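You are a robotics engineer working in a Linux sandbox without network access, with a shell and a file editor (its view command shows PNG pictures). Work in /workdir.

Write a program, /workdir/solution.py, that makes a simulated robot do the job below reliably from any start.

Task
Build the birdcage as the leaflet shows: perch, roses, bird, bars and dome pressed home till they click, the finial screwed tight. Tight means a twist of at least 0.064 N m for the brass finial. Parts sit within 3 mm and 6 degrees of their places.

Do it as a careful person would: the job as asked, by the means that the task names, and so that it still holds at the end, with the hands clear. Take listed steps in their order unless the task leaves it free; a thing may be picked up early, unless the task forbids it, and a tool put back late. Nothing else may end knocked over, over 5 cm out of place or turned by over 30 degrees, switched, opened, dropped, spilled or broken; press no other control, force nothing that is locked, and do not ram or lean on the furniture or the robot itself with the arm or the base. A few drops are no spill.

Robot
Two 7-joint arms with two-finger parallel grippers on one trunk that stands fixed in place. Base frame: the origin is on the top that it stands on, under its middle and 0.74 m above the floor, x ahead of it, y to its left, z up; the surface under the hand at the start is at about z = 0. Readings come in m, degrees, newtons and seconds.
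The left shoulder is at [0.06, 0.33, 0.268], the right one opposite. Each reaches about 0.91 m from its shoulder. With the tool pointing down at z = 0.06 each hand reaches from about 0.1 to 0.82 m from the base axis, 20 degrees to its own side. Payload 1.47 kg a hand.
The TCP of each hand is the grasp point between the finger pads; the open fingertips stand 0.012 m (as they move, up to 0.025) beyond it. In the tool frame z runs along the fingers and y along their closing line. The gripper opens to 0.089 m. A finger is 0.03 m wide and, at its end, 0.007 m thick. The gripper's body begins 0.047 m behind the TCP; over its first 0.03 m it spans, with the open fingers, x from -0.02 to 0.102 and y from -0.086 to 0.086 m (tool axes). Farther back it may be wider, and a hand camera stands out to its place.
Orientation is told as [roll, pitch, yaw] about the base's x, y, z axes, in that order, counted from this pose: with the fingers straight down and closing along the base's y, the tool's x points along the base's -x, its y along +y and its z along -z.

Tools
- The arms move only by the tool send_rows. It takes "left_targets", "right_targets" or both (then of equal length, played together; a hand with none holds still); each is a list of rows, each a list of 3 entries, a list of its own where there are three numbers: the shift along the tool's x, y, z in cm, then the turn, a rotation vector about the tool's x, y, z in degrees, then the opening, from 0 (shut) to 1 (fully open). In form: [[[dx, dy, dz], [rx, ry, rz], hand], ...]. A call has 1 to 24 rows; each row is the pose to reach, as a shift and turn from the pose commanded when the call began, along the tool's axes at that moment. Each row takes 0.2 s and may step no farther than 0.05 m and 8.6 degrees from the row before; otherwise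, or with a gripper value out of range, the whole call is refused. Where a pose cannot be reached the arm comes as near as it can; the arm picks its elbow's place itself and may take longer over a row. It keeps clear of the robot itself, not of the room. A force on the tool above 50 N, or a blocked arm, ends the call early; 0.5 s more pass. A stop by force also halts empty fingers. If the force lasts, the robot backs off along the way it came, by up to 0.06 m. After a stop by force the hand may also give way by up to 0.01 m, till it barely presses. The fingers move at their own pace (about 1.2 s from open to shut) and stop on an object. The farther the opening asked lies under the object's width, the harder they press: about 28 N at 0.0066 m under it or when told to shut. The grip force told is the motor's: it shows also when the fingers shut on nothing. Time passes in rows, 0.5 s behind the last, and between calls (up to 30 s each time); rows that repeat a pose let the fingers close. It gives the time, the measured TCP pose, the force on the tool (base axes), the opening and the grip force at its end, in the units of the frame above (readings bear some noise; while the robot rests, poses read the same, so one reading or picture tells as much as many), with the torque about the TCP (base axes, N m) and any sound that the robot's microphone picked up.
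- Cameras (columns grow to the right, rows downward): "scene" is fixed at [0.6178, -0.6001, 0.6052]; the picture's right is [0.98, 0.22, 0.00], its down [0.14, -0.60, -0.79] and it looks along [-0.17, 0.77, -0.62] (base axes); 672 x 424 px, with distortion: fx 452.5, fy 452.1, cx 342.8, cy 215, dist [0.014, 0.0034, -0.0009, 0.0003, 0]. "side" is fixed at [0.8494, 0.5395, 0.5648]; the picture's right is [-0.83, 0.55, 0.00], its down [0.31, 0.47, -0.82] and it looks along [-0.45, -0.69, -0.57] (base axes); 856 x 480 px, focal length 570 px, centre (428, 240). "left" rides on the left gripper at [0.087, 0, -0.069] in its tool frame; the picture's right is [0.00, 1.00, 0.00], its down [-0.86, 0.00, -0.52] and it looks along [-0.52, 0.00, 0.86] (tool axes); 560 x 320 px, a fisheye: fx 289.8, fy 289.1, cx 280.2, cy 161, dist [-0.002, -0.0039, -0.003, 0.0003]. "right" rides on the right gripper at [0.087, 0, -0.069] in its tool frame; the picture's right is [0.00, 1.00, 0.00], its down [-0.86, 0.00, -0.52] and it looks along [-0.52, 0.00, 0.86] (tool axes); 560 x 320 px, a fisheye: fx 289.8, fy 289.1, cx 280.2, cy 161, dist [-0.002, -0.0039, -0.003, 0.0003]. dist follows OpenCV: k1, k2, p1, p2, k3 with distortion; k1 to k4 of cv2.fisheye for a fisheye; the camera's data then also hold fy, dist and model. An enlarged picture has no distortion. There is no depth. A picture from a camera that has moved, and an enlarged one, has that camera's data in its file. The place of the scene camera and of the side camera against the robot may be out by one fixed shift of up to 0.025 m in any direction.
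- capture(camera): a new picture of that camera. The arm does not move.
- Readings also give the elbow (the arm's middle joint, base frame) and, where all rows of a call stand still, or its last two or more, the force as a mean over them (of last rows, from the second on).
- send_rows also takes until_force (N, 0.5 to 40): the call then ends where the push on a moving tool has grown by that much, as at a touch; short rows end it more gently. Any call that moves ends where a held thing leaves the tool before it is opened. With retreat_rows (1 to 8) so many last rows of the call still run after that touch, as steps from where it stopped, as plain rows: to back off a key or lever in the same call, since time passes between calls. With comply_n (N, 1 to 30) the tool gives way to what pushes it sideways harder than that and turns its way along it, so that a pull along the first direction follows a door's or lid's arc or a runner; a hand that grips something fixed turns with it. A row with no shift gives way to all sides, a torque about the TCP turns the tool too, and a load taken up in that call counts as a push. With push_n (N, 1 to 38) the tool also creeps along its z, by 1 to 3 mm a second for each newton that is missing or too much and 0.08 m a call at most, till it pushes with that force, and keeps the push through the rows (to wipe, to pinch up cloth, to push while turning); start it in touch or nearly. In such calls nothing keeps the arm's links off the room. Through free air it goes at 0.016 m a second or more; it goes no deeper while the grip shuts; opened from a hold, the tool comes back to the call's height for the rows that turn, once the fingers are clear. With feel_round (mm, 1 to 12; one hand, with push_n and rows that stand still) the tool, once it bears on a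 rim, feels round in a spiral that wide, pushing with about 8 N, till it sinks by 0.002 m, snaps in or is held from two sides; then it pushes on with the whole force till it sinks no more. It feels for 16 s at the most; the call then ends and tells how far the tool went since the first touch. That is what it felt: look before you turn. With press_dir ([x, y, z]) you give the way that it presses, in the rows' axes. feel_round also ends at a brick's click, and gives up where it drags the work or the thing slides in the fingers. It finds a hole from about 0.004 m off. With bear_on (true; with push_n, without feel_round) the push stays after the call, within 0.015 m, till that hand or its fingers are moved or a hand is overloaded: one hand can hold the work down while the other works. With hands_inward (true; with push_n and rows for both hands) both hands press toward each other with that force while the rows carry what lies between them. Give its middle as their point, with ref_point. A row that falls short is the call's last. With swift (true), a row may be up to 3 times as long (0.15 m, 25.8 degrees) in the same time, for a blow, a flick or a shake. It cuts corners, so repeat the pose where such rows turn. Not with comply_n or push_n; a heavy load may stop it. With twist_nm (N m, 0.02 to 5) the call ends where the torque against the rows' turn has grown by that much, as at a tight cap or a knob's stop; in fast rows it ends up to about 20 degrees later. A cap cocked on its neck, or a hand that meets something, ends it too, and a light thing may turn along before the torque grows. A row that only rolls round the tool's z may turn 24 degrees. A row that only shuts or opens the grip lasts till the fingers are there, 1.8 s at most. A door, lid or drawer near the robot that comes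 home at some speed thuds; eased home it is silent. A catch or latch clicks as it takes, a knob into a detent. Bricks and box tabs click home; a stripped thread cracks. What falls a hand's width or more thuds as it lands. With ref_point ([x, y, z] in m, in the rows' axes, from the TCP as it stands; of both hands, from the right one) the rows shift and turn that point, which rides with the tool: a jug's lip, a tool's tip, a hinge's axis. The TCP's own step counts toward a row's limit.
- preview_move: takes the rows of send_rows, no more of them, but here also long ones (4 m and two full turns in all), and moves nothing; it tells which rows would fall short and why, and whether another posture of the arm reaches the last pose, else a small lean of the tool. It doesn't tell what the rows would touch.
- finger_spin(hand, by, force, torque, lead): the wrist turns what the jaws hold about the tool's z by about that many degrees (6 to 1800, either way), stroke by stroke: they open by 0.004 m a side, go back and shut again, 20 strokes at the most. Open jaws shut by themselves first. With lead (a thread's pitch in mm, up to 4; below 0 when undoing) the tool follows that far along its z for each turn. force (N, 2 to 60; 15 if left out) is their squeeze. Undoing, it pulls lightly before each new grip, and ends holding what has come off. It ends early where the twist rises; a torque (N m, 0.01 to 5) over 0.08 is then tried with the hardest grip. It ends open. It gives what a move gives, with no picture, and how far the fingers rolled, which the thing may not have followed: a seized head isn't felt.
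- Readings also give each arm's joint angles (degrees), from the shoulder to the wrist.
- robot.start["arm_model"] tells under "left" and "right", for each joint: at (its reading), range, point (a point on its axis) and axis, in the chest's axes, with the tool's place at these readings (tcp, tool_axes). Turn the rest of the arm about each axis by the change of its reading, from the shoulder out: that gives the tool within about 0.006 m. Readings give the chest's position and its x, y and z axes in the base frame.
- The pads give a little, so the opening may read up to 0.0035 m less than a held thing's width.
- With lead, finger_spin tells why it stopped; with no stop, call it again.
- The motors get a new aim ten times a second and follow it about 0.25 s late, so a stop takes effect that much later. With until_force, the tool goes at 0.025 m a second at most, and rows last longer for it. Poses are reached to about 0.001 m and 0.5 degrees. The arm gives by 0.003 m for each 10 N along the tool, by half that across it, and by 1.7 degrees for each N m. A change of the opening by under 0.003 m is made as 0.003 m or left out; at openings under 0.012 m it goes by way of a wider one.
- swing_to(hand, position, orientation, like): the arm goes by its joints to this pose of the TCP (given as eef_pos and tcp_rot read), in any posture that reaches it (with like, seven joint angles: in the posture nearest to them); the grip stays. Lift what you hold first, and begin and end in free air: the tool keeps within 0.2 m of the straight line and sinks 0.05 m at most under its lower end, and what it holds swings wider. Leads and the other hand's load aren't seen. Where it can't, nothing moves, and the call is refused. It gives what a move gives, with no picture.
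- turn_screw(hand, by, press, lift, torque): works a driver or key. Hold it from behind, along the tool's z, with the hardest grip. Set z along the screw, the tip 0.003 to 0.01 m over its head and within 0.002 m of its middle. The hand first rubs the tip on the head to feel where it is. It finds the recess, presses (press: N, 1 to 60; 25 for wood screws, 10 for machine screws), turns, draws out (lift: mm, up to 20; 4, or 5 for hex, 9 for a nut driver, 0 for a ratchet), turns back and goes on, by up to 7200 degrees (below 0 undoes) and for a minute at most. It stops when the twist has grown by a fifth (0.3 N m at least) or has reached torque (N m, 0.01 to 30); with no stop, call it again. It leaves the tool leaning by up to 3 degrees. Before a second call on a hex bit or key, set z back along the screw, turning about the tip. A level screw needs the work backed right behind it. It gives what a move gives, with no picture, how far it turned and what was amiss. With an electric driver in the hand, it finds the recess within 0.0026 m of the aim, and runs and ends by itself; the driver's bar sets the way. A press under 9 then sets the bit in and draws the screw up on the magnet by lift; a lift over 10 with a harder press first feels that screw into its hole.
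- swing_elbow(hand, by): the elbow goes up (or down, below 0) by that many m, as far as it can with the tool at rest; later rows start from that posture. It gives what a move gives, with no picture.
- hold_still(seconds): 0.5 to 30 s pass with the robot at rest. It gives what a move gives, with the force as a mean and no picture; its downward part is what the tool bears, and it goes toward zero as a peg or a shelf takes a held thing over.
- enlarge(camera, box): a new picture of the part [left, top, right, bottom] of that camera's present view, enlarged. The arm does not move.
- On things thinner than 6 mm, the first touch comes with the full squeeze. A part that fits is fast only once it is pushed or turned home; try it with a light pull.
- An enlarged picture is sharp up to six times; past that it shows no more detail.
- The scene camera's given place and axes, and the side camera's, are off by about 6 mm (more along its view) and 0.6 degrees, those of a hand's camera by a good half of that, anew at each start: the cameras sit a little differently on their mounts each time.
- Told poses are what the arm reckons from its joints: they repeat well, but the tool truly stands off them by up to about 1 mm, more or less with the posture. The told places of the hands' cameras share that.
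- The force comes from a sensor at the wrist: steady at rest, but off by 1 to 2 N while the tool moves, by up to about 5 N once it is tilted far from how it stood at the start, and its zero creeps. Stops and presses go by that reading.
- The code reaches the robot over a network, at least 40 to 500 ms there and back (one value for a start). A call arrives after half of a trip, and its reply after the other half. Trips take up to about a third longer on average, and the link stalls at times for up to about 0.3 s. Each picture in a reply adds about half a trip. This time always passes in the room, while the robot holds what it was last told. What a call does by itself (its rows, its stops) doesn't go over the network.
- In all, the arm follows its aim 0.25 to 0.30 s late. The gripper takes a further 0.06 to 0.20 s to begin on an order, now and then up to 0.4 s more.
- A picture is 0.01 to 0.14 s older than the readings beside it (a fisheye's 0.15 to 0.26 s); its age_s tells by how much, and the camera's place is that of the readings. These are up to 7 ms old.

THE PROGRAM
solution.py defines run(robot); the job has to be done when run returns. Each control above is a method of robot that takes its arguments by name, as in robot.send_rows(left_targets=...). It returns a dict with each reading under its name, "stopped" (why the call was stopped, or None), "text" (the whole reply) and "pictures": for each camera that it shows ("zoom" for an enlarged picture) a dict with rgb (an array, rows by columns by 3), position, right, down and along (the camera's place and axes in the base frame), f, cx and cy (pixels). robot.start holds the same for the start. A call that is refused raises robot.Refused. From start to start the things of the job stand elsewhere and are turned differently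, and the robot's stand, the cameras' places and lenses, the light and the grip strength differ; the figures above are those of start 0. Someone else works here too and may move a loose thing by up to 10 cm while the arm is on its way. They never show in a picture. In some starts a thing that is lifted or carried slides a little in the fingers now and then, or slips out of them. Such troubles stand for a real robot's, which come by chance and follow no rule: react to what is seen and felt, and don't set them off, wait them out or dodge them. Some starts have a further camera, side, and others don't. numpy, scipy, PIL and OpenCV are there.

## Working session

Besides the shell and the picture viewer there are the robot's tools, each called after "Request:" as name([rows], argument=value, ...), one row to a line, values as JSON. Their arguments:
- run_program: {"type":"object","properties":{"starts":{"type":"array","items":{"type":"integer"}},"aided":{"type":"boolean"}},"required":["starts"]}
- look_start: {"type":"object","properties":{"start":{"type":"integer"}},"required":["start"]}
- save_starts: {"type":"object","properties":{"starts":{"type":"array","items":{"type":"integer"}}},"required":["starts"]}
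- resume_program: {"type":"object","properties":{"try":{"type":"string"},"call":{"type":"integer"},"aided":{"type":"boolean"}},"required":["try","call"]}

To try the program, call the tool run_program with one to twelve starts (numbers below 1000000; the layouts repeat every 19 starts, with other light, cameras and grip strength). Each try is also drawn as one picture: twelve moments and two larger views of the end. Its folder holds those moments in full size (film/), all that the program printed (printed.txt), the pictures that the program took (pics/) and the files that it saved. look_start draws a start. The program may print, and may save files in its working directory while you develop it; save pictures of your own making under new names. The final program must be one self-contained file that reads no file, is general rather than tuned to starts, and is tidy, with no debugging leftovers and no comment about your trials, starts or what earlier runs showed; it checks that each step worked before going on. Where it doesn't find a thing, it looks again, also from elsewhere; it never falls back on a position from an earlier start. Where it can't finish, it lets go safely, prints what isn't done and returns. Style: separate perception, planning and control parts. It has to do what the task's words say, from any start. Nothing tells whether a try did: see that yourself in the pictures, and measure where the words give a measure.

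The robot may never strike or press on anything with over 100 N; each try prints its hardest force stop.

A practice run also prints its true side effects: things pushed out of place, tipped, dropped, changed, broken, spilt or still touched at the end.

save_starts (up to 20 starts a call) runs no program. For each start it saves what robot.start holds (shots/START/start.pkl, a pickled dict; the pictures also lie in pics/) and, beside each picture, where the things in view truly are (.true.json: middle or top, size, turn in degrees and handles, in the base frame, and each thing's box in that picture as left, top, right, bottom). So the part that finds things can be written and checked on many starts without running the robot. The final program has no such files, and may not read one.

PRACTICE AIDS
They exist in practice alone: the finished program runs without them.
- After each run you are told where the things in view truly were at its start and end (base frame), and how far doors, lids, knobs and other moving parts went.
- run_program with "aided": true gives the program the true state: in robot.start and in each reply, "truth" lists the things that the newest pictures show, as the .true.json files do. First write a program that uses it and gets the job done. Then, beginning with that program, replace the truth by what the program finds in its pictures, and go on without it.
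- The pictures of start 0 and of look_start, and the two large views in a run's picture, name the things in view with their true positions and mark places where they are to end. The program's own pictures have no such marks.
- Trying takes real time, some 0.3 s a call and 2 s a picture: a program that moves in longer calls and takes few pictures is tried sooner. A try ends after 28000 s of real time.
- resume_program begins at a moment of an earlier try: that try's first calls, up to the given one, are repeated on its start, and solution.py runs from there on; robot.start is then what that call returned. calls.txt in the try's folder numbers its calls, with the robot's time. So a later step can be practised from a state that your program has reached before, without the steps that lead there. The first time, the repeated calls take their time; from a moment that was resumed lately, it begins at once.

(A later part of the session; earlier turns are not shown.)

View /workdir/v/a.png

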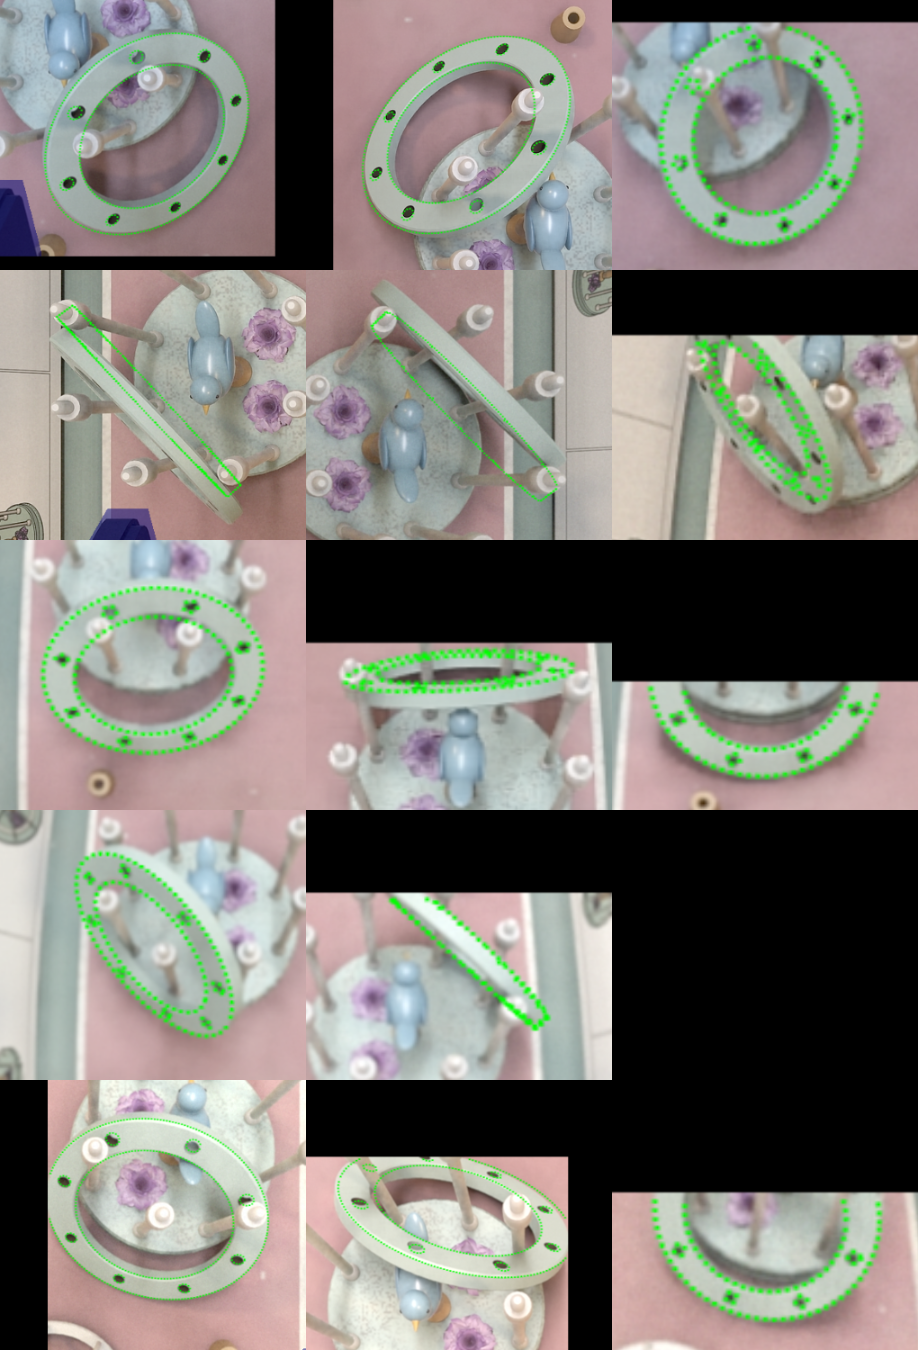

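```bash
cd /workdir; wc -l src/*.py; cat src/a_geometry.py src/b_shapes.py
```

```text
   104 src/a_geometry.py
   183 src/b_shapes.py
   287 src/c_vision.py
   512 src/d_finding.py
   519 src/e_planning.py
   244 src/f_control.py
   403 src/g_job.py
  2252 total
"""Builds the birdcage: perch, roses, bird, bars, ring, dome and finial, in the leaflet's order.

The file has six parts: geometry, the shapes of the parts, perception, planning, control and the job.
Lengths are in metres and angles in degrees, except in the shapes, which are given in millimetres.
"""
import contextlib
import copy
import functools
import heapq
import itertools
from dataclasses import dataclass, replace

import cv2
import numpy as np
from scipy.spatial import cKDTree
from scipy.spatial.transform import Rotation
from scipy.stats import theilslopes

# ======================================================================================================
# Geometry: a pose is a 4 x 4 matrix
# ======================================================================================================

MM = 0.001
X, Y, Z = np.eye(3)
ORIGIN = np.zeros(3)
FINGERS_DOWN = np.diag([-1.0, 1.0, -1.0])


def unit(vector):
    vector = np.asarray(vector, float)
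    return vector / np.linalg.norm(vector)


def turn(axis, angle):
    return cv2.Rodrigues(unit(axis) * np.radians(angle))[0]


def turn_vector(rotation):
    return Rotation.from_matrix(rotation).as_rotvec()


def heading(angle):
    return turn(Z, angle)[:, 0]


def bearing(vector):
    return np.degrees(np.arctan2(vector[1], vector[0]))


def angle_between(a, b):
    return np.degrees(np.arccos(np.clip(unit(a) @ unit(b), -1, 1)))


def axes(z, x):
    """The rotation with this z axis whose x axis lies nearest to x."""
    z = unit(z)
    x = unit(x - z * (z @ x))
    return np.column_stack([x, np.cross(z, x), z])


def pose(rotation=np.eye(3), position=ORIGIN):
    result = np.eye(4)
    result[:3, :3], result[:3, 3] = rotation, position
    return result


def inverse(frame):
    return pose(frame[:3, :3].T, -frame[:3, :3].T @ frame[:3, 3])


def carry(frame, points):
    return np.asarray(points) @ frame[:3, :3].T + frame[:3, 3]


def shifted(frame, shift):
    return pose(frame[:3, :3], frame[:3, 3] + shift)


def twisted(frame, twist, pivot):
    """The frame shifted by twist[:3] and turned about the pivot by the rotation vector twist[3:]."""
    rotation = cv2.Rodrigues(np.asarray(twist[3:], float))[0]
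    return pose(rotation, pivot - rotation @ pivot + twist[:3]) @ frame


def twist_to(start, end):
    """The shift and the rotation vector, about the start's origin, that lead from one pose to another."""
    return np.r_[end[:3, 3] - start[:3, 3], turn_vector(end[:3, :3] @ start[:3, :3].T)]


def turned_from(start, end):
    """How far one pose is turned against another, clockwise as seen from above: from -45 to 315 degrees."""
    return (bearing(start[:3, 0]) - bearing(end[:3, 0]) + 45) % 360 - 45


def between(start, end, share):
    return twisted(start, twist_to(start, end) * share, start[:3, 3])


def fingers_down(position, yaw):
    return pose(turn(Z, yaw) @ FINGERS_DOWN, position)


def backed(tool, distance):
    return shifted(tool, -distance * tool[:3, 2])


# ======================================================================================================
# Shapes: unions of convex solids, each given by points on its surface. A part's origin is the middle of
# the face with which it bears on its seat, and its z axis points up when it is fitted.
# ======================================================================================================

class Shape:
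    """solids make the outline; each of the rings is a centre and the radii of level circles that show there."""

    def __init__(self, solids, rings=(), known_by_rings=False):
        self.solids = [np.asarray(solid) * MM for solid in solids]
        self.rings = [(np.array(centre) * MM, np.array(radii) * MM) for centre, *radii in rings]
        self.known_by_rings = known_by_rings
        points = np.vstack(self.solids)
        self.middle = (points.min(0) + points.max(0)) / 2
        self.radius = np.linalg.norm(points - self.middle, axis=1).max()
        self.cloud = thinned(points, 2 * MM)
        self.outlined = lambda points: True

    def partly(self, outlined):
        """This shape, outlined only at the points that pass a test."""
        part = copy.copy(self)
        part.outlined = outlined
        return part


def thinned(points, spacing):
    return points[np.unique(np.round(points / spacing), axis=0, return_index=True)[1]]


def circle(radius, height, count=48):
    angles = np.linspace(0, 2 * np.pi, count, endpoint=False)
    return np.column_stack([radius * np.cos(angles), radius * np.sin(angles), np.full(count, height)])


def lathe(*profile, count=48):
    """A convex solid of revolution through these (height, radius) pairs."""
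    heights, radii = np.array(profile, float).T
    levels = np.union1d(heights, np.arange(heights[0], heights[-1], 4))
    return np.vstack([circle(np.interp(z, heights, radii), z, count) for z in levels])


def ellipsoid(centre, radii, pitch=0, count=500):
    heights = np.linspace(-1, 1, count)
    angles = np.arange(count) * np.pi * (3 - np.sqrt(5))
    widths = np.sqrt(1 - heights ** 2)
    ball = np.column_stack([widths * np.cos(angles), widths * np.sin(angles), heights])
    return (ball * radii) @ turn(Y, pitch).T + centre


def rod(start, end, radius, end_radius=None):
    along = np.subtract(end, start)
    profile = (0, radius), (np.linalg.norm(along), radius if end_radius is None else end_radius)
    return carry(pose(axes(along, Y), start), lathe(*profile, count=16))


def block(low, high, spacing):
    """Points on the faces of a box."""
    ticks = [np.linspace(a, b, int(abs(b - a) / spacing) + 2) for a, b in zip(low, high)]
    points = np.stack(np.meshgrid(*ticks), axis=-1).reshape(-1, 3)
    return points[np.any((points == low) | (points == high), axis=1)]


def annulus(inner, outer, bottom, top, pieces=24):
    edges = [circle(radius, z, 4 * pieces) for radius in (inner, outer) for z in (bottom, top)]
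    return [np.vstack([np.roll(edge, -4 * piece, 0)[:5] for edge in edges]) for piece in range(pieces)]


def spun(points, angles):
    return [np.asarray(points) @ turn(Z, angle).T for angle in angles]


# The plinth's x axis points to the side on which the roses stand.
BAR_ANGLES = 22.5 + 45 * np.arange(8)
BAR_HOLES = spun([52, 0, 0], BAR_ANGLES)
ROSE_HOLES = [np.array([19.9, side * 21, 0]) for side in (-1, 1)]

PLINTH_BODY = [np.vstack([lathe((-17, 63), (-4, 63), (0, 60.5), count=96)] + [circle(r, 0) for r in range(5, 60, 5)])]
PLINTH_HOLES = ([(ORIGIN, 4.15, 5.55)] + [(hole, 2.2, 3.65) for hole in ROSE_HOLES]
                + [(hole, 3.1, 4.55) for hole in BAR_HOLES])
PLINTH = Shape(PLINTH_BODY)
PERCH = Shape([lathe((-10, 2.9), (-8.9, 3.95), (0, 3.95)), lathe((0, 9), (2.8, 9), (6.5, 5)),
               lathe((6.5, 5), (16.4, 6.75), (29.5, 5)), lathe((29.5, 5), (33.5, 7), (40, 7), (41, 6.1))])
ROSE = Shape([lathe((-9, 1.1), (-7.9, 1.9), (0, 1.9)), lathe((0, 4.8), (1, 5)),
              lathe((1.5, 14), (3, 15.3), (8, 13), (13, 5))])
BIRD = Shape([lathe((-9, 1.1), (-7.9, 1.9), (0, 1.9)), lathe((0, 5), (3, 5)),
              ellipsoid((0, 0, 12.2), (17.4, 10.8, 11)), ellipsoid((-12.3, 0, 24.2), (7.45, 7.45, 7.45)),
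              rod((-18, 0, 24.2), (-24.7, 0, 24.2), 2, 0.2), ellipsoid((20, 0, 20), (11.9, 5.9, 2.2), -32)]
             + [ellipsoid((3.4, side * 8.3, 14.5), (11.5, 3, 5.2), -14) for side in (-1, 1)])
BAR = Shape([lathe((-10, 2), (-9, 2.95), (0, 2.95)), lathe((0, 5), (3.7, 5), (6.5, 3.2)), lathe((6.5, 3), (88, 3)),
             lathe((88, 3), (93, 6), (99.3, 6), (100, 5.3)), lathe((100, 2.95), (107, 2.95), (110, 1.5))])
RING = Shape(annulus(43, 61, 0, 9), [((0, 0, 9), 43.3), ((0, 0, 9), 60.5)]
             + [(hole + (0, 0, 9), 3.4) for hole in BAR_HOLES], True)
OVERTURNED = pose(turn(X, 180), 2 * RING.middle)      # the ring in its own room, with its other face up
RIB = [(45 * np.cos(angle), 0, 3.3 + 45 * np.sin(angle)) for angle in np.radians(np.linspace(0, 78, 7))]
DOME = Shape(annulus(40, 42.8, -7, 0) + annulus(40, 48, 0, 3.2)
             + [piece for ends in zip(RIB, RIB[1:]) for piece in spun(rod(*ends, 1.6), BAR_ANGLES)]
             + [lathe((45, 11), (61, 11), (62, 10)), lathe((62, 3), (70, 3), (71, 2.2))],
             [((0, 0, 3.2), 40), ((0, 0, 62), 10), ((0, 0, 71), 2.2)])
FINIAL = Shape([lathe((0, 9.3), (3, 12), (12, 12), (22, 3)), lathe((22, 3), (27, 1))])
STAND = Shape([lathe((-14, 9), (0, 6.5))], [(ORIGIN, 6.5)])


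@dataclass(frozen=True, eq=False)
class Kind:
    name: str
    shape: Shape
    colour: str
    count: int
    period: int          # the turn about its z axis after which it looks the same; 0 for a round thing
    rests: tuple         # the ways it may rest, the handiest first: (what is up in its own frame, mm above the surface)
    peg: float = 0.0     # how far it reaches into its seat
    entry: float = 4.5 * MM      # the depth from which on it is surely in the seat and not on its rim
    force: float = 30.0          # the most newtons with which it is pressed home

    def alike(self, place, step=15):
        """All the poses that can't be told from this one."""
        if not self.period:
            place = pose(axes(place[:3, 2], Z + X / 20), place[:3, 3])
        return [place @ pose(turn(Z, angle)) for angle in range(0, 360, self.period or step)]


plinth = Kind('plinth', PLINTH, 'mint', 1, 0, ((Z, 0),))
ring = Kind('ring', RING, 'mint', 1, 45, ((Z, 0), (Z, 8)), 10 * MM, force=8)
dome = Kind('dome', DOME, 'white', 1, 45, ((Z, 0), ((0.78, 0, -0.63), 0)), 7 * MM, 3.2 * MM)
bird = Kind('bird', BIRD, 'blue', 1, 360,
            (*(((-0.07, side * 0.94, tilt), 0) for tilt in (-0.35, 0.35) for side in (-1, 1)), (Z, 5)), 9 * MM)
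rose = Kind('rose', ROSE, 'mauve green', 2, 0,
            ((Z, 0), ((0.65, 0, 0.76), 0), (Z, 5), ((0.53, 0, -0.85), 0), (-Z, 0)), 9 * MM, 3.5 * MM, 14)
finial = Kind('finial', FINIAL, 'brass', 1, 0, ((Z, 0), ((0.79, 0, -0.61), 0), (X, 0)), 9 * MM, 2 * MM)
perch = Kind('perch', PERCH, 'wood', 1, 0, (((1, 0, -0.055), 0),), 10 * MM)
bar = Kind('bar', BAR, 'white', 8, 0, ((X, 0),), 10 * MM)
stand = Kind('stand', STAND, 'wood', 24, 0, ((Z, 0),))

# What each part is fitted to, in the plinth's frame.
HOLES = Shape(PLINTH_BODY, PLINTH_HOLES, True)
HOSTS = {perch: HOLES, rose: HOLES, bird: HOLES, bar: HOLES,
         ring: Shape([solid / MM + hole for hole in BAR_HOLES for solid in BAR.solids[2:]]),
         dome: Shape(annulus(43, 61, 100, 109), [(hole + (0, 0, 109), 3.4) for hole in BAR_HOLES], True),
         finial: Shape([solid / MM + (0, 0, 109) for solid in DOME.solids], [((0, 0, 171), 10), ((0, 0, 180), 2.2)])}

BOARD_HEIGHT, PLINTH_TOP = 11 * MM, 28 * MM
LEAFLET_HEIGHT, LEAFLET_SLOPE = 0.27, 1.45
FULL_OPENING = 0.0888


@dataclass(eq=False)
class Thing:
    kind: Kind
    place: np.ndarray
    score: float = 0.0

    @property
    def middle(self):
        return carry(self.place, self.kind.shape.middle)

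    @property
    def cloud(self):
        return carry(self.place, self.kind.shape.cloud)


def fingertips(opening):
    """How far the fingertips stand beyond the tool's centre point; the fingers swing on 55 mm links."""
    return np.sqrt(0.055 ** 2 - (opening / 2 - 0.0089) ** 2) - 0.03


@functools.lru_cache(maxsize=None)
def gripper_boxes(opening):
    """The lowest and highest corners of boxes, in the tool's frame, that together hold the gripper."""
    tip, pad = fingertips(opening) / MM, opening / 2 / MM
    knuckle, knuckle_height = (np.interp(opening, (0, 0.03, FULL_OPENING), at) for at in ((55, 69, 89), (-25, -34, -54)))
    side = [((-16, pad, tip - 42), (16, pad + 6.5, tip)), ((-10, pad, tip - 50), (10, pad + 13.5, tip - 9)),
            ((-16, pad, -80), (16, pad + 30, tip - 42)), ((-17, pad, -95), (17, knuckle, knuckle_height))]
    other_side = [((low[0], -high[1], low[2]), (high[0], -low[1], high[2])) for low, high in side]
    body = [((-24, -54, -80), (32, 54, -45)), ((-41, -54, -190), (41, 54, -80)), ((-59, -19, -123), (-30, 19, -79)),
            ((30, -16, -130), (80, 16, -85)), ((74, -16, -105), (112, 16, -64))]
    return np.array(side + other_side + body) * MM


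@functools.lru_cache(maxsize=None)
def gripper_solids(opening):
    return [block(low, high, 6 * MM) for low, high in gripper_boxes(opening)]
```

```bash
cd /workdir; cat src/c_vision.py
```

```text
# ======================================================================================================
# Perception, part 1: pictures, and fitting the outline of a shape to the edges in them
# ======================================================================================================

DIRECTIONS = 12       # edge directions told apart when searching
CLEAR_EDGE = 2.0      # change of colour per pixel from which on an edge counts in full
COLOURS = (           # log(red / green) and log(blue / green), less those of the pink board
    ('pink', 0, 0), ('pink', 0.09, -0.01), ('mint', -0.35, -0.08), ('mint', -0.33, -0.03), ('white', -0.22, -0.05),
    ('white', -0.13, -0.09), ('white', -0.275, -0.02), ('blue', -0.44, 0.09), ('mauve', -0.07, 0.22), ('mauve', 0.1, 0.14),
    ('mauve', 0.1, 0.35), ('green', -0.33, -0.52), ('wood', -0.07, -0.28), ('wood', 0.04, -0.38), ('brass', 0, -0.8))
PALE = 'white', 'mint'     # what an overexposed pixel may be


def hues(rgb):
    logs = np.log(cv2.GaussianBlur(rgb.astype(np.float32), (0, 0), 0.8) + 4)
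    return logs[..., ::2] - logs[..., 1:2]


def board_hue(rgb, expected=None):
    """The hue of the pink board in a picture, which stands for the cast of the camera and the light.

    With none expected, the board has to fill a good part of the picture.
    """
    seen = hues(rgb)[::3, ::3].reshape(-1, 2)
    if expected is None:
        expected = np.median(seen[seen.sum(1) > np.percentile(seen.sum(1), 70)], axis=0)
    pinkish = np.all(np.abs(seen - expected - (0.03, -0.02)) < (0.17, 0.14), axis=1)
    return np.median(seen[pinkish], axis=0) if pinkish.mean() > 0.08 else expected


class Picture:
    """The colours and the edges of one picture, and the lens that took it."""

    def __init__(self, data, cast):
        lab = cv2.cvtColor(data['rgb'].astype(np.float32) / 255, cv2.COLOR_RGB2Lab)
        self.size = np.array(lab.shape[1::-1])
        self.focal = np.array([data['f'], data.get('fy', data['f'])])
        self.centre = np.array([data['cx'], data['cy']])
        self.fisheye = np.array(data['dist']) if data.get('model') == 'fisheye' else None
        self.smooth = cv2.GaussianBlur(lab * np.float32([1, 2, 2]), (0, 0), 0.9)
        red, blue = np.moveaxis(hues(data['rgb']) - np.float32(cast), 2, 0)
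        self._colours = np.uint8(np.argmin([(red - colour[1]) ** 2 + (blue - colour[2]) ** 2 for colour in COLOURS], axis=0))
        self._overexposed = (data['rgb'][..., 1] > 248) & (self._colours != [colour[0] for colour in COLOURS].index('blue'))
        self._edges = {}

    def coloured(self, names):
        return np.array([colour[0] in names.split() for colour in COLOURS])[self._colours] | self._overexposed & (names in PALE)

    def bent(self, angle):
        return angle * np.polyval(np.r_[self.fisheye[::-1], 1], angle ** 2)

    def project(self, points):
        if self.fisheye is None:
            flat = points[:, :2] / np.maximum(points[:, 2:], MM)
        else:
            across = np.maximum(np.hypot(points[:, 0], points[:, 1]), 1e-9)
            flat = points[:, :2] * (self.bent(np.minimum(np.arctan2(across, points[:, 2]), 1.4)) / across)[:, None]
        return flat * self.focal + self.centre

    def rays(self, pixels):
        flat = (pixels - self.centre) / self.focal
        if self.fisheye is not None:
            angle = seen = np.maximum(np.linalg.norm(flat, axis=1), 1e-9)
            for _ in range(4):
                angle = angle + seen - self.bent(angle)
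            flat = flat * (np.tan(angle) / seen)[:, None]
        return np.column_stack([flat, np.ones(len(flat))])

    def contains(self, pixels, margin=2):
        return np.all((pixels >= margin) & (pixels < self.size - margin - 1), axis=-1)

    def edges(self, cell):
        """For each direction, how clear (0 to 255) an edge across it lies in each cell of so many pixels."""
        if cell not in self._edges:
            dx, dy = (cv2.Sobel(self.smooth, -1, *order, scale=1 / 8) for order in ((1, 0), (0, 1)))
            xx, xy, yy = (cv2.blur((a * b).sum(2), (3, 3)) for a, b in ((dx, dx), (dx, dy), (dy, dy)))
            strength = np.sqrt(np.abs(xx + yy)) + 1e-6
            cosine, sine = (xx - yy) / strength ** 2, 2 * xy / strength ** 2
            maps = []
            for angle in np.arange(DIRECTIONS) * 2 * np.pi / DIRECTIONS:
                agrees = np.clip(3 * (cosine * np.float32(np.cos(angle)) + sine * np.float32(np.sin(angle))) - 1.6, 0, 1)
                clear = agrees * strength ** 2 / (strength ** 2 + CLEAR_EDGE ** 2)
                maps.append(np.uint8(255 * cv2.blur(clear, (cell | 1, cell | 1))[::cell, ::cell] + 0.5))
            self._edges[cell] = np.array(maps)
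        return self._edges[cell]


@dataclass
class View:
    """A picture, the pose of its camera, and a mask of what stands in front of the things looked for."""
    picture: Picture
    camera: np.ndarray
    hidden: np.ndarray

    def project(self, points):
        return self.picture.project(carry(inverse(self.camera), np.atleast_2d(points)))

    def pixel_size(self, point):
        return np.linalg.norm(point - self.camera[:3, 3]) / self.picture.focal[0]

    def shows(self, pixels):
        return self.picture.contains(pixels) & (looked_up(self.hidden, pixels) == 0)

    def ray(self, pixel):
        return unit(self.camera[:3, :3] @ self.picture.rays(pixel[None])[0])

    def relative_to(self, frame):
        return replace(self, camera=inverse(frame) @ self.camera)

    def silhouette(self, solids, place, depth=np.inf):
        mask = np.zeros(self.hidden.shape, np.uint8)
        for solid in solids:
            local = carry(inverse(self.camera) @ place, solid)
            local = local[(local[:, 2] > 5 * MM) & (np.linalg.norm(local, axis=1) < depth)]
            if len(local) > 2:
                hull = cv2.convexHull(np.clip(self.picture.project(local), -9000, 9000).astype(np.float32))
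                cv2.fillConvexPoly(mask, np.round(hull * 16).astype(np.int32), 1, shift=4)
        return mask

    def behind(self, solids, place, margin=1.5 * MM, depth=np.inf):
        """This view, with these solids, as far as they are nearer than depth, added to what hides."""
        width = 2 * int(margin / self.pixel_size(place[:3, 3]) + 1.5) + 1
        return replace(self, hidden=self.hidden | cv2.dilate(self.silhouette(solids, place, depth), np.ones((width, width))))


def looked_up(image, pixels):
    columns, rows = np.moveaxis(np.clip(np.round(pixels).astype(int), 0, np.array(image.shape[1::-1]) - 1), -1, 0)
    return image[rows, columns]


def sampled(image, pixels):
    return cv2.remap(image, pixels.astype(np.float32), None, cv2.INTER_LINEAR, borderMode=cv2.BORDER_REPLICATE)


def along_polygon(points, pixels, spacing):
    """Evenly spaced places on a closed polygon: their points in space, their pixels and their normals."""
    sides = np.roll(pixels, -1, 0) - pixels
    lengths = np.linalg.norm(sides, axis=1) + 1e-9
    ends = np.cumsum(lengths)
    places = np.arange(spacing / 2, ends[-1], spacing)
    side = np.searchsorted(ends, places)
    share = (1 - (ends[side] - places) / lengths[side])[:, None]
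    return (points[side] + share * (np.roll(points, -1, 0) - points)[side], pixels[side] + share * sides[side],
            sides[side, ::-1] * (1, -1) / lengths[side, None])


def border(solids, local, view, spacing):
    """The curve round the silhouette of solids that have this pose in the camera's frame."""
    covered, borders = np.zeros(view.hidden.shape, np.uint8), []
    for solid in solids:
        pixels = np.clip(view.picture.project(carry(local, solid)), -2000, 2000)
        hull = cv2.convexHull(pixels.astype(np.float32), returnPoints=False)[:, 0]
        cv2.fillConvexPoly(covered, np.round(pixels[hull] * 16).astype(np.int32), 1, shift=4)
        borders.append(along_polygon(solid[hull], pixels[hull], spacing))
    return chosen(joined(borders), lambda _, pixels, normals: looked_up(covered, pixels + 2 * normals) == 0)


def outline(shape, place, view):
    """The visible curves of a shape, each as points in its own frame, their pixels and their normals."""
    local = inverse(view.camera) @ place
    spacing = max(2.0, 0.5 * MM / view.pixel_size(carry(place, shape.middle)))
    curves = []
    for centre, radii in shape.rings:
        if inverse(local)[2, 3] > centre[2]:
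            circles = [circle(radius, 0, 48 if radius < 20 * MM else 128) + centre for radius in radii]
            curves.append(joined([along_polygon(points, view.picture.project(carry(local, points)), spacing)
                                  for points in circles]))
    if not (curves and shape.known_by_rings):
        curves.append(border(shape.solids, local, view, spacing))
    return [chosen(curve, lambda points, pixels, _: view.shows(pixels) & shape.outlined(points)) for curve in curves]


def joined(curves):
    return tuple(map(np.vstack, zip(*curves)))


def chosen(curve, test):
    keep = test(*curve)
    return tuple(column[keep] for column in curve)


def best_shift(view, pixels, normals, reach, pixel_size):
    """The shift in the picture, up to reach, that lays most of an outline on edges, and how much it lays."""
    cell = int(np.clip(0.6 * MM / pixel_size, 1, 4))
    maps = view.picture.edges(cell)
    every = max(1, len(pixels) // 200)
    steps = np.arange(-int(reach / pixel_size / cell + 1), int(reach / pixel_size / cell + 1) + 1)
    direction = np.round(np.arctan2(normals[::every, 1], normals[::every, 0]) / np.pi * DIRECTIONS).astype(int)
    cells = np.round(pixels[::every] / cell).astype(int)
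    columns = np.clip(cells[:, 0, None, None] + steps[None, None, :], 0, maps.shape[2] - 1)
    rows = np.clip(cells[:, 1, None, None] + steps[None, :, None], 0, maps.shape[1] - 1)
    scores = maps[direction[:, None, None] % DIRECTIONS, rows, columns].mean(0) / 255
    row, column = np.unravel_index(np.argmax(scores), scores.shape)
    return steps[[column, row]] * cell, scores[row, column]


def nearest_edges(view, pixels, normals, reach):
    """How far along each normal the clearest near edge lies (pixels), and how clear it is (0 to 1)."""
    steps = np.arange(-int(2 * reach) - 3, int(2 * reach) + 4) / 2
    across = pixels[:, None] + steps[:, None] * normals[:, None]
    sideways = (normals[:, ::-1] * (1, -1))[:, None]
    left, middle, right = (sampled(view.picture.smooth, across + side * sideways) for side in (-1.5, 0, 1.5))
    profile = (left + middle + right) / 3
    change = np.linalg.norm(profile[:, 2:] - profile[:, :-2], axis=2)
    askew = np.linalg.norm(left - right, axis=2)[:, 1:-1] / 3
    inner = change[:, 1:-1]
    peaks = (inner >= change[:, :-2]) & (inner > change[:, 2:])
    worth = np.maximum(inner - askew[:, 1:-1], 0) * peaks
    best = np.argmax(np.sqrt(worth) * np.exp(-0.5 * (steps[2:-2] / reach) ** 2), axis=1)
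    index = np.arange(len(best))
    before, peak, after = (change[index, best + step] for step in range(3))
    offset = steps[2:-2][best] + np.clip(0.25 * (after - before) / np.maximum(2 * peak - before - after, 1e-6), -0.5, 0.5)
    worth = worth[index, best]
    return offset, worth ** 2 / (worth ** 2 + CLEAR_EDGE ** 2)


def spread(shift, tilt):
    """How far a pose may be off: shifts in mm and turns in degrees, each one number or one per axis."""
    return np.r_[np.broadcast_to(shift, 3) * MM, np.radians(np.broadcast_to(tilt, 3))]


FIXED = spread(1e-3, 1e-3)


@dataclass
class Fit:
    place: np.ndarray
    score: float                  # the share of the visible outline that lies on edges
    camera_error: np.ndarray      # a correction that all the cameras share, in their own axes


def fit(shape, guess, views, leeway, reach=4 * MM, pivot=None, camera_leeway=FIXED):
    """The pose near the guess at which the shape's outline lies best on the edges of all the views."""
    pivot = carry(guess, shape.middle) if pivot is None else pivot
    scale = np.r_[leeway, camera_leeway]
    free = np.flatnonzero(scale > np.r_[FIXED, FIXED])
    state = np.zeros(12)

    def placed(state):
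        values = state * scale
        return twisted(guess, values[:6], pivot), twisted(np.eye(4), values[6:], ORIGIN)

    def misses(state, matches):
        place, error = placed(state)
        return np.concatenate([
            ((view.picture.project(carry(inverse(view.camera @ error) @ place, points)) - pixels) * normals).sum(1) / noise
            for view, points, pixels, normals, _, noise in matches])

    def matched(stage):
        place, error = placed(state)
        for view in views:
            seen, size = replace(view, camera=view.camera @ error), view.pixel_size(pivot)
            curves = outline(shape, place, seen)
            for points, pixels, normals in curves if stage == 'by curve' else [joined(curves)]:
                if len(points) < 10:
                    continue
                if stage in ('as a whole', 'by curve'):
                    shift, _ = best_shift(seen, pixels, normals, reach if stage == 'as a whole' else 2.5 * MM, size)
                    yield view, points, pixels + shift, normals, np.ones(len(points)), max(MM / size, 2)
                else:
                    width = max(stage / size, 1.5)
                    offsets, clear = nearest_edges(seen, pixels, normals, width)
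                    yield view, points, pixels + offsets[:, None] * normals, normals, clear, width / 2

    for stage in ['as a whole', 'by curve' if shape.known_by_rings else 1.5 * MM, MM, 0.7 * MM, 0.5 * MM, 0.35 * MM]:
        matches = list(matched(stage))
        if not matches:
            return Fit(guess, 0.0, np.eye(4))
        clear = np.concatenate([match[4] for match in matches])
        for step in range(3):
            miss = misses(state, matches)
            if step == 0:
                slopes = np.column_stack([misses(state + 1e-3 * np.eye(12)[i], matches) - miss for i in free]) / 1e-3
            weights = 0.2 * clear / (1 if step == 0 and isinstance(stage, str) else 1 + miss ** 2) ** 2
            state[free] -= np.linalg.solve(slopes.T @ (slopes * weights[:, None]) + np.eye(len(free)),
                                           slopes.T @ (weights * miss) + state[free])
    on_edges = clear * (np.abs(misses(state, matches)) < 2)
    place, error = placed(state)
    return Fit(place, on_edges.mean(), error)


def fit_round(shape, guess, views, leeway, reach):
    """A fit from several turns about the shape's axis: a few degrees lay one edge of a thin rib on its other edge."""
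    return max((fit(shape, guess @ pose(turn(Z, angle)), views, leeway, reach) for angle in range(-20, 21, 4)),
               key=lambda result: result.score)
```

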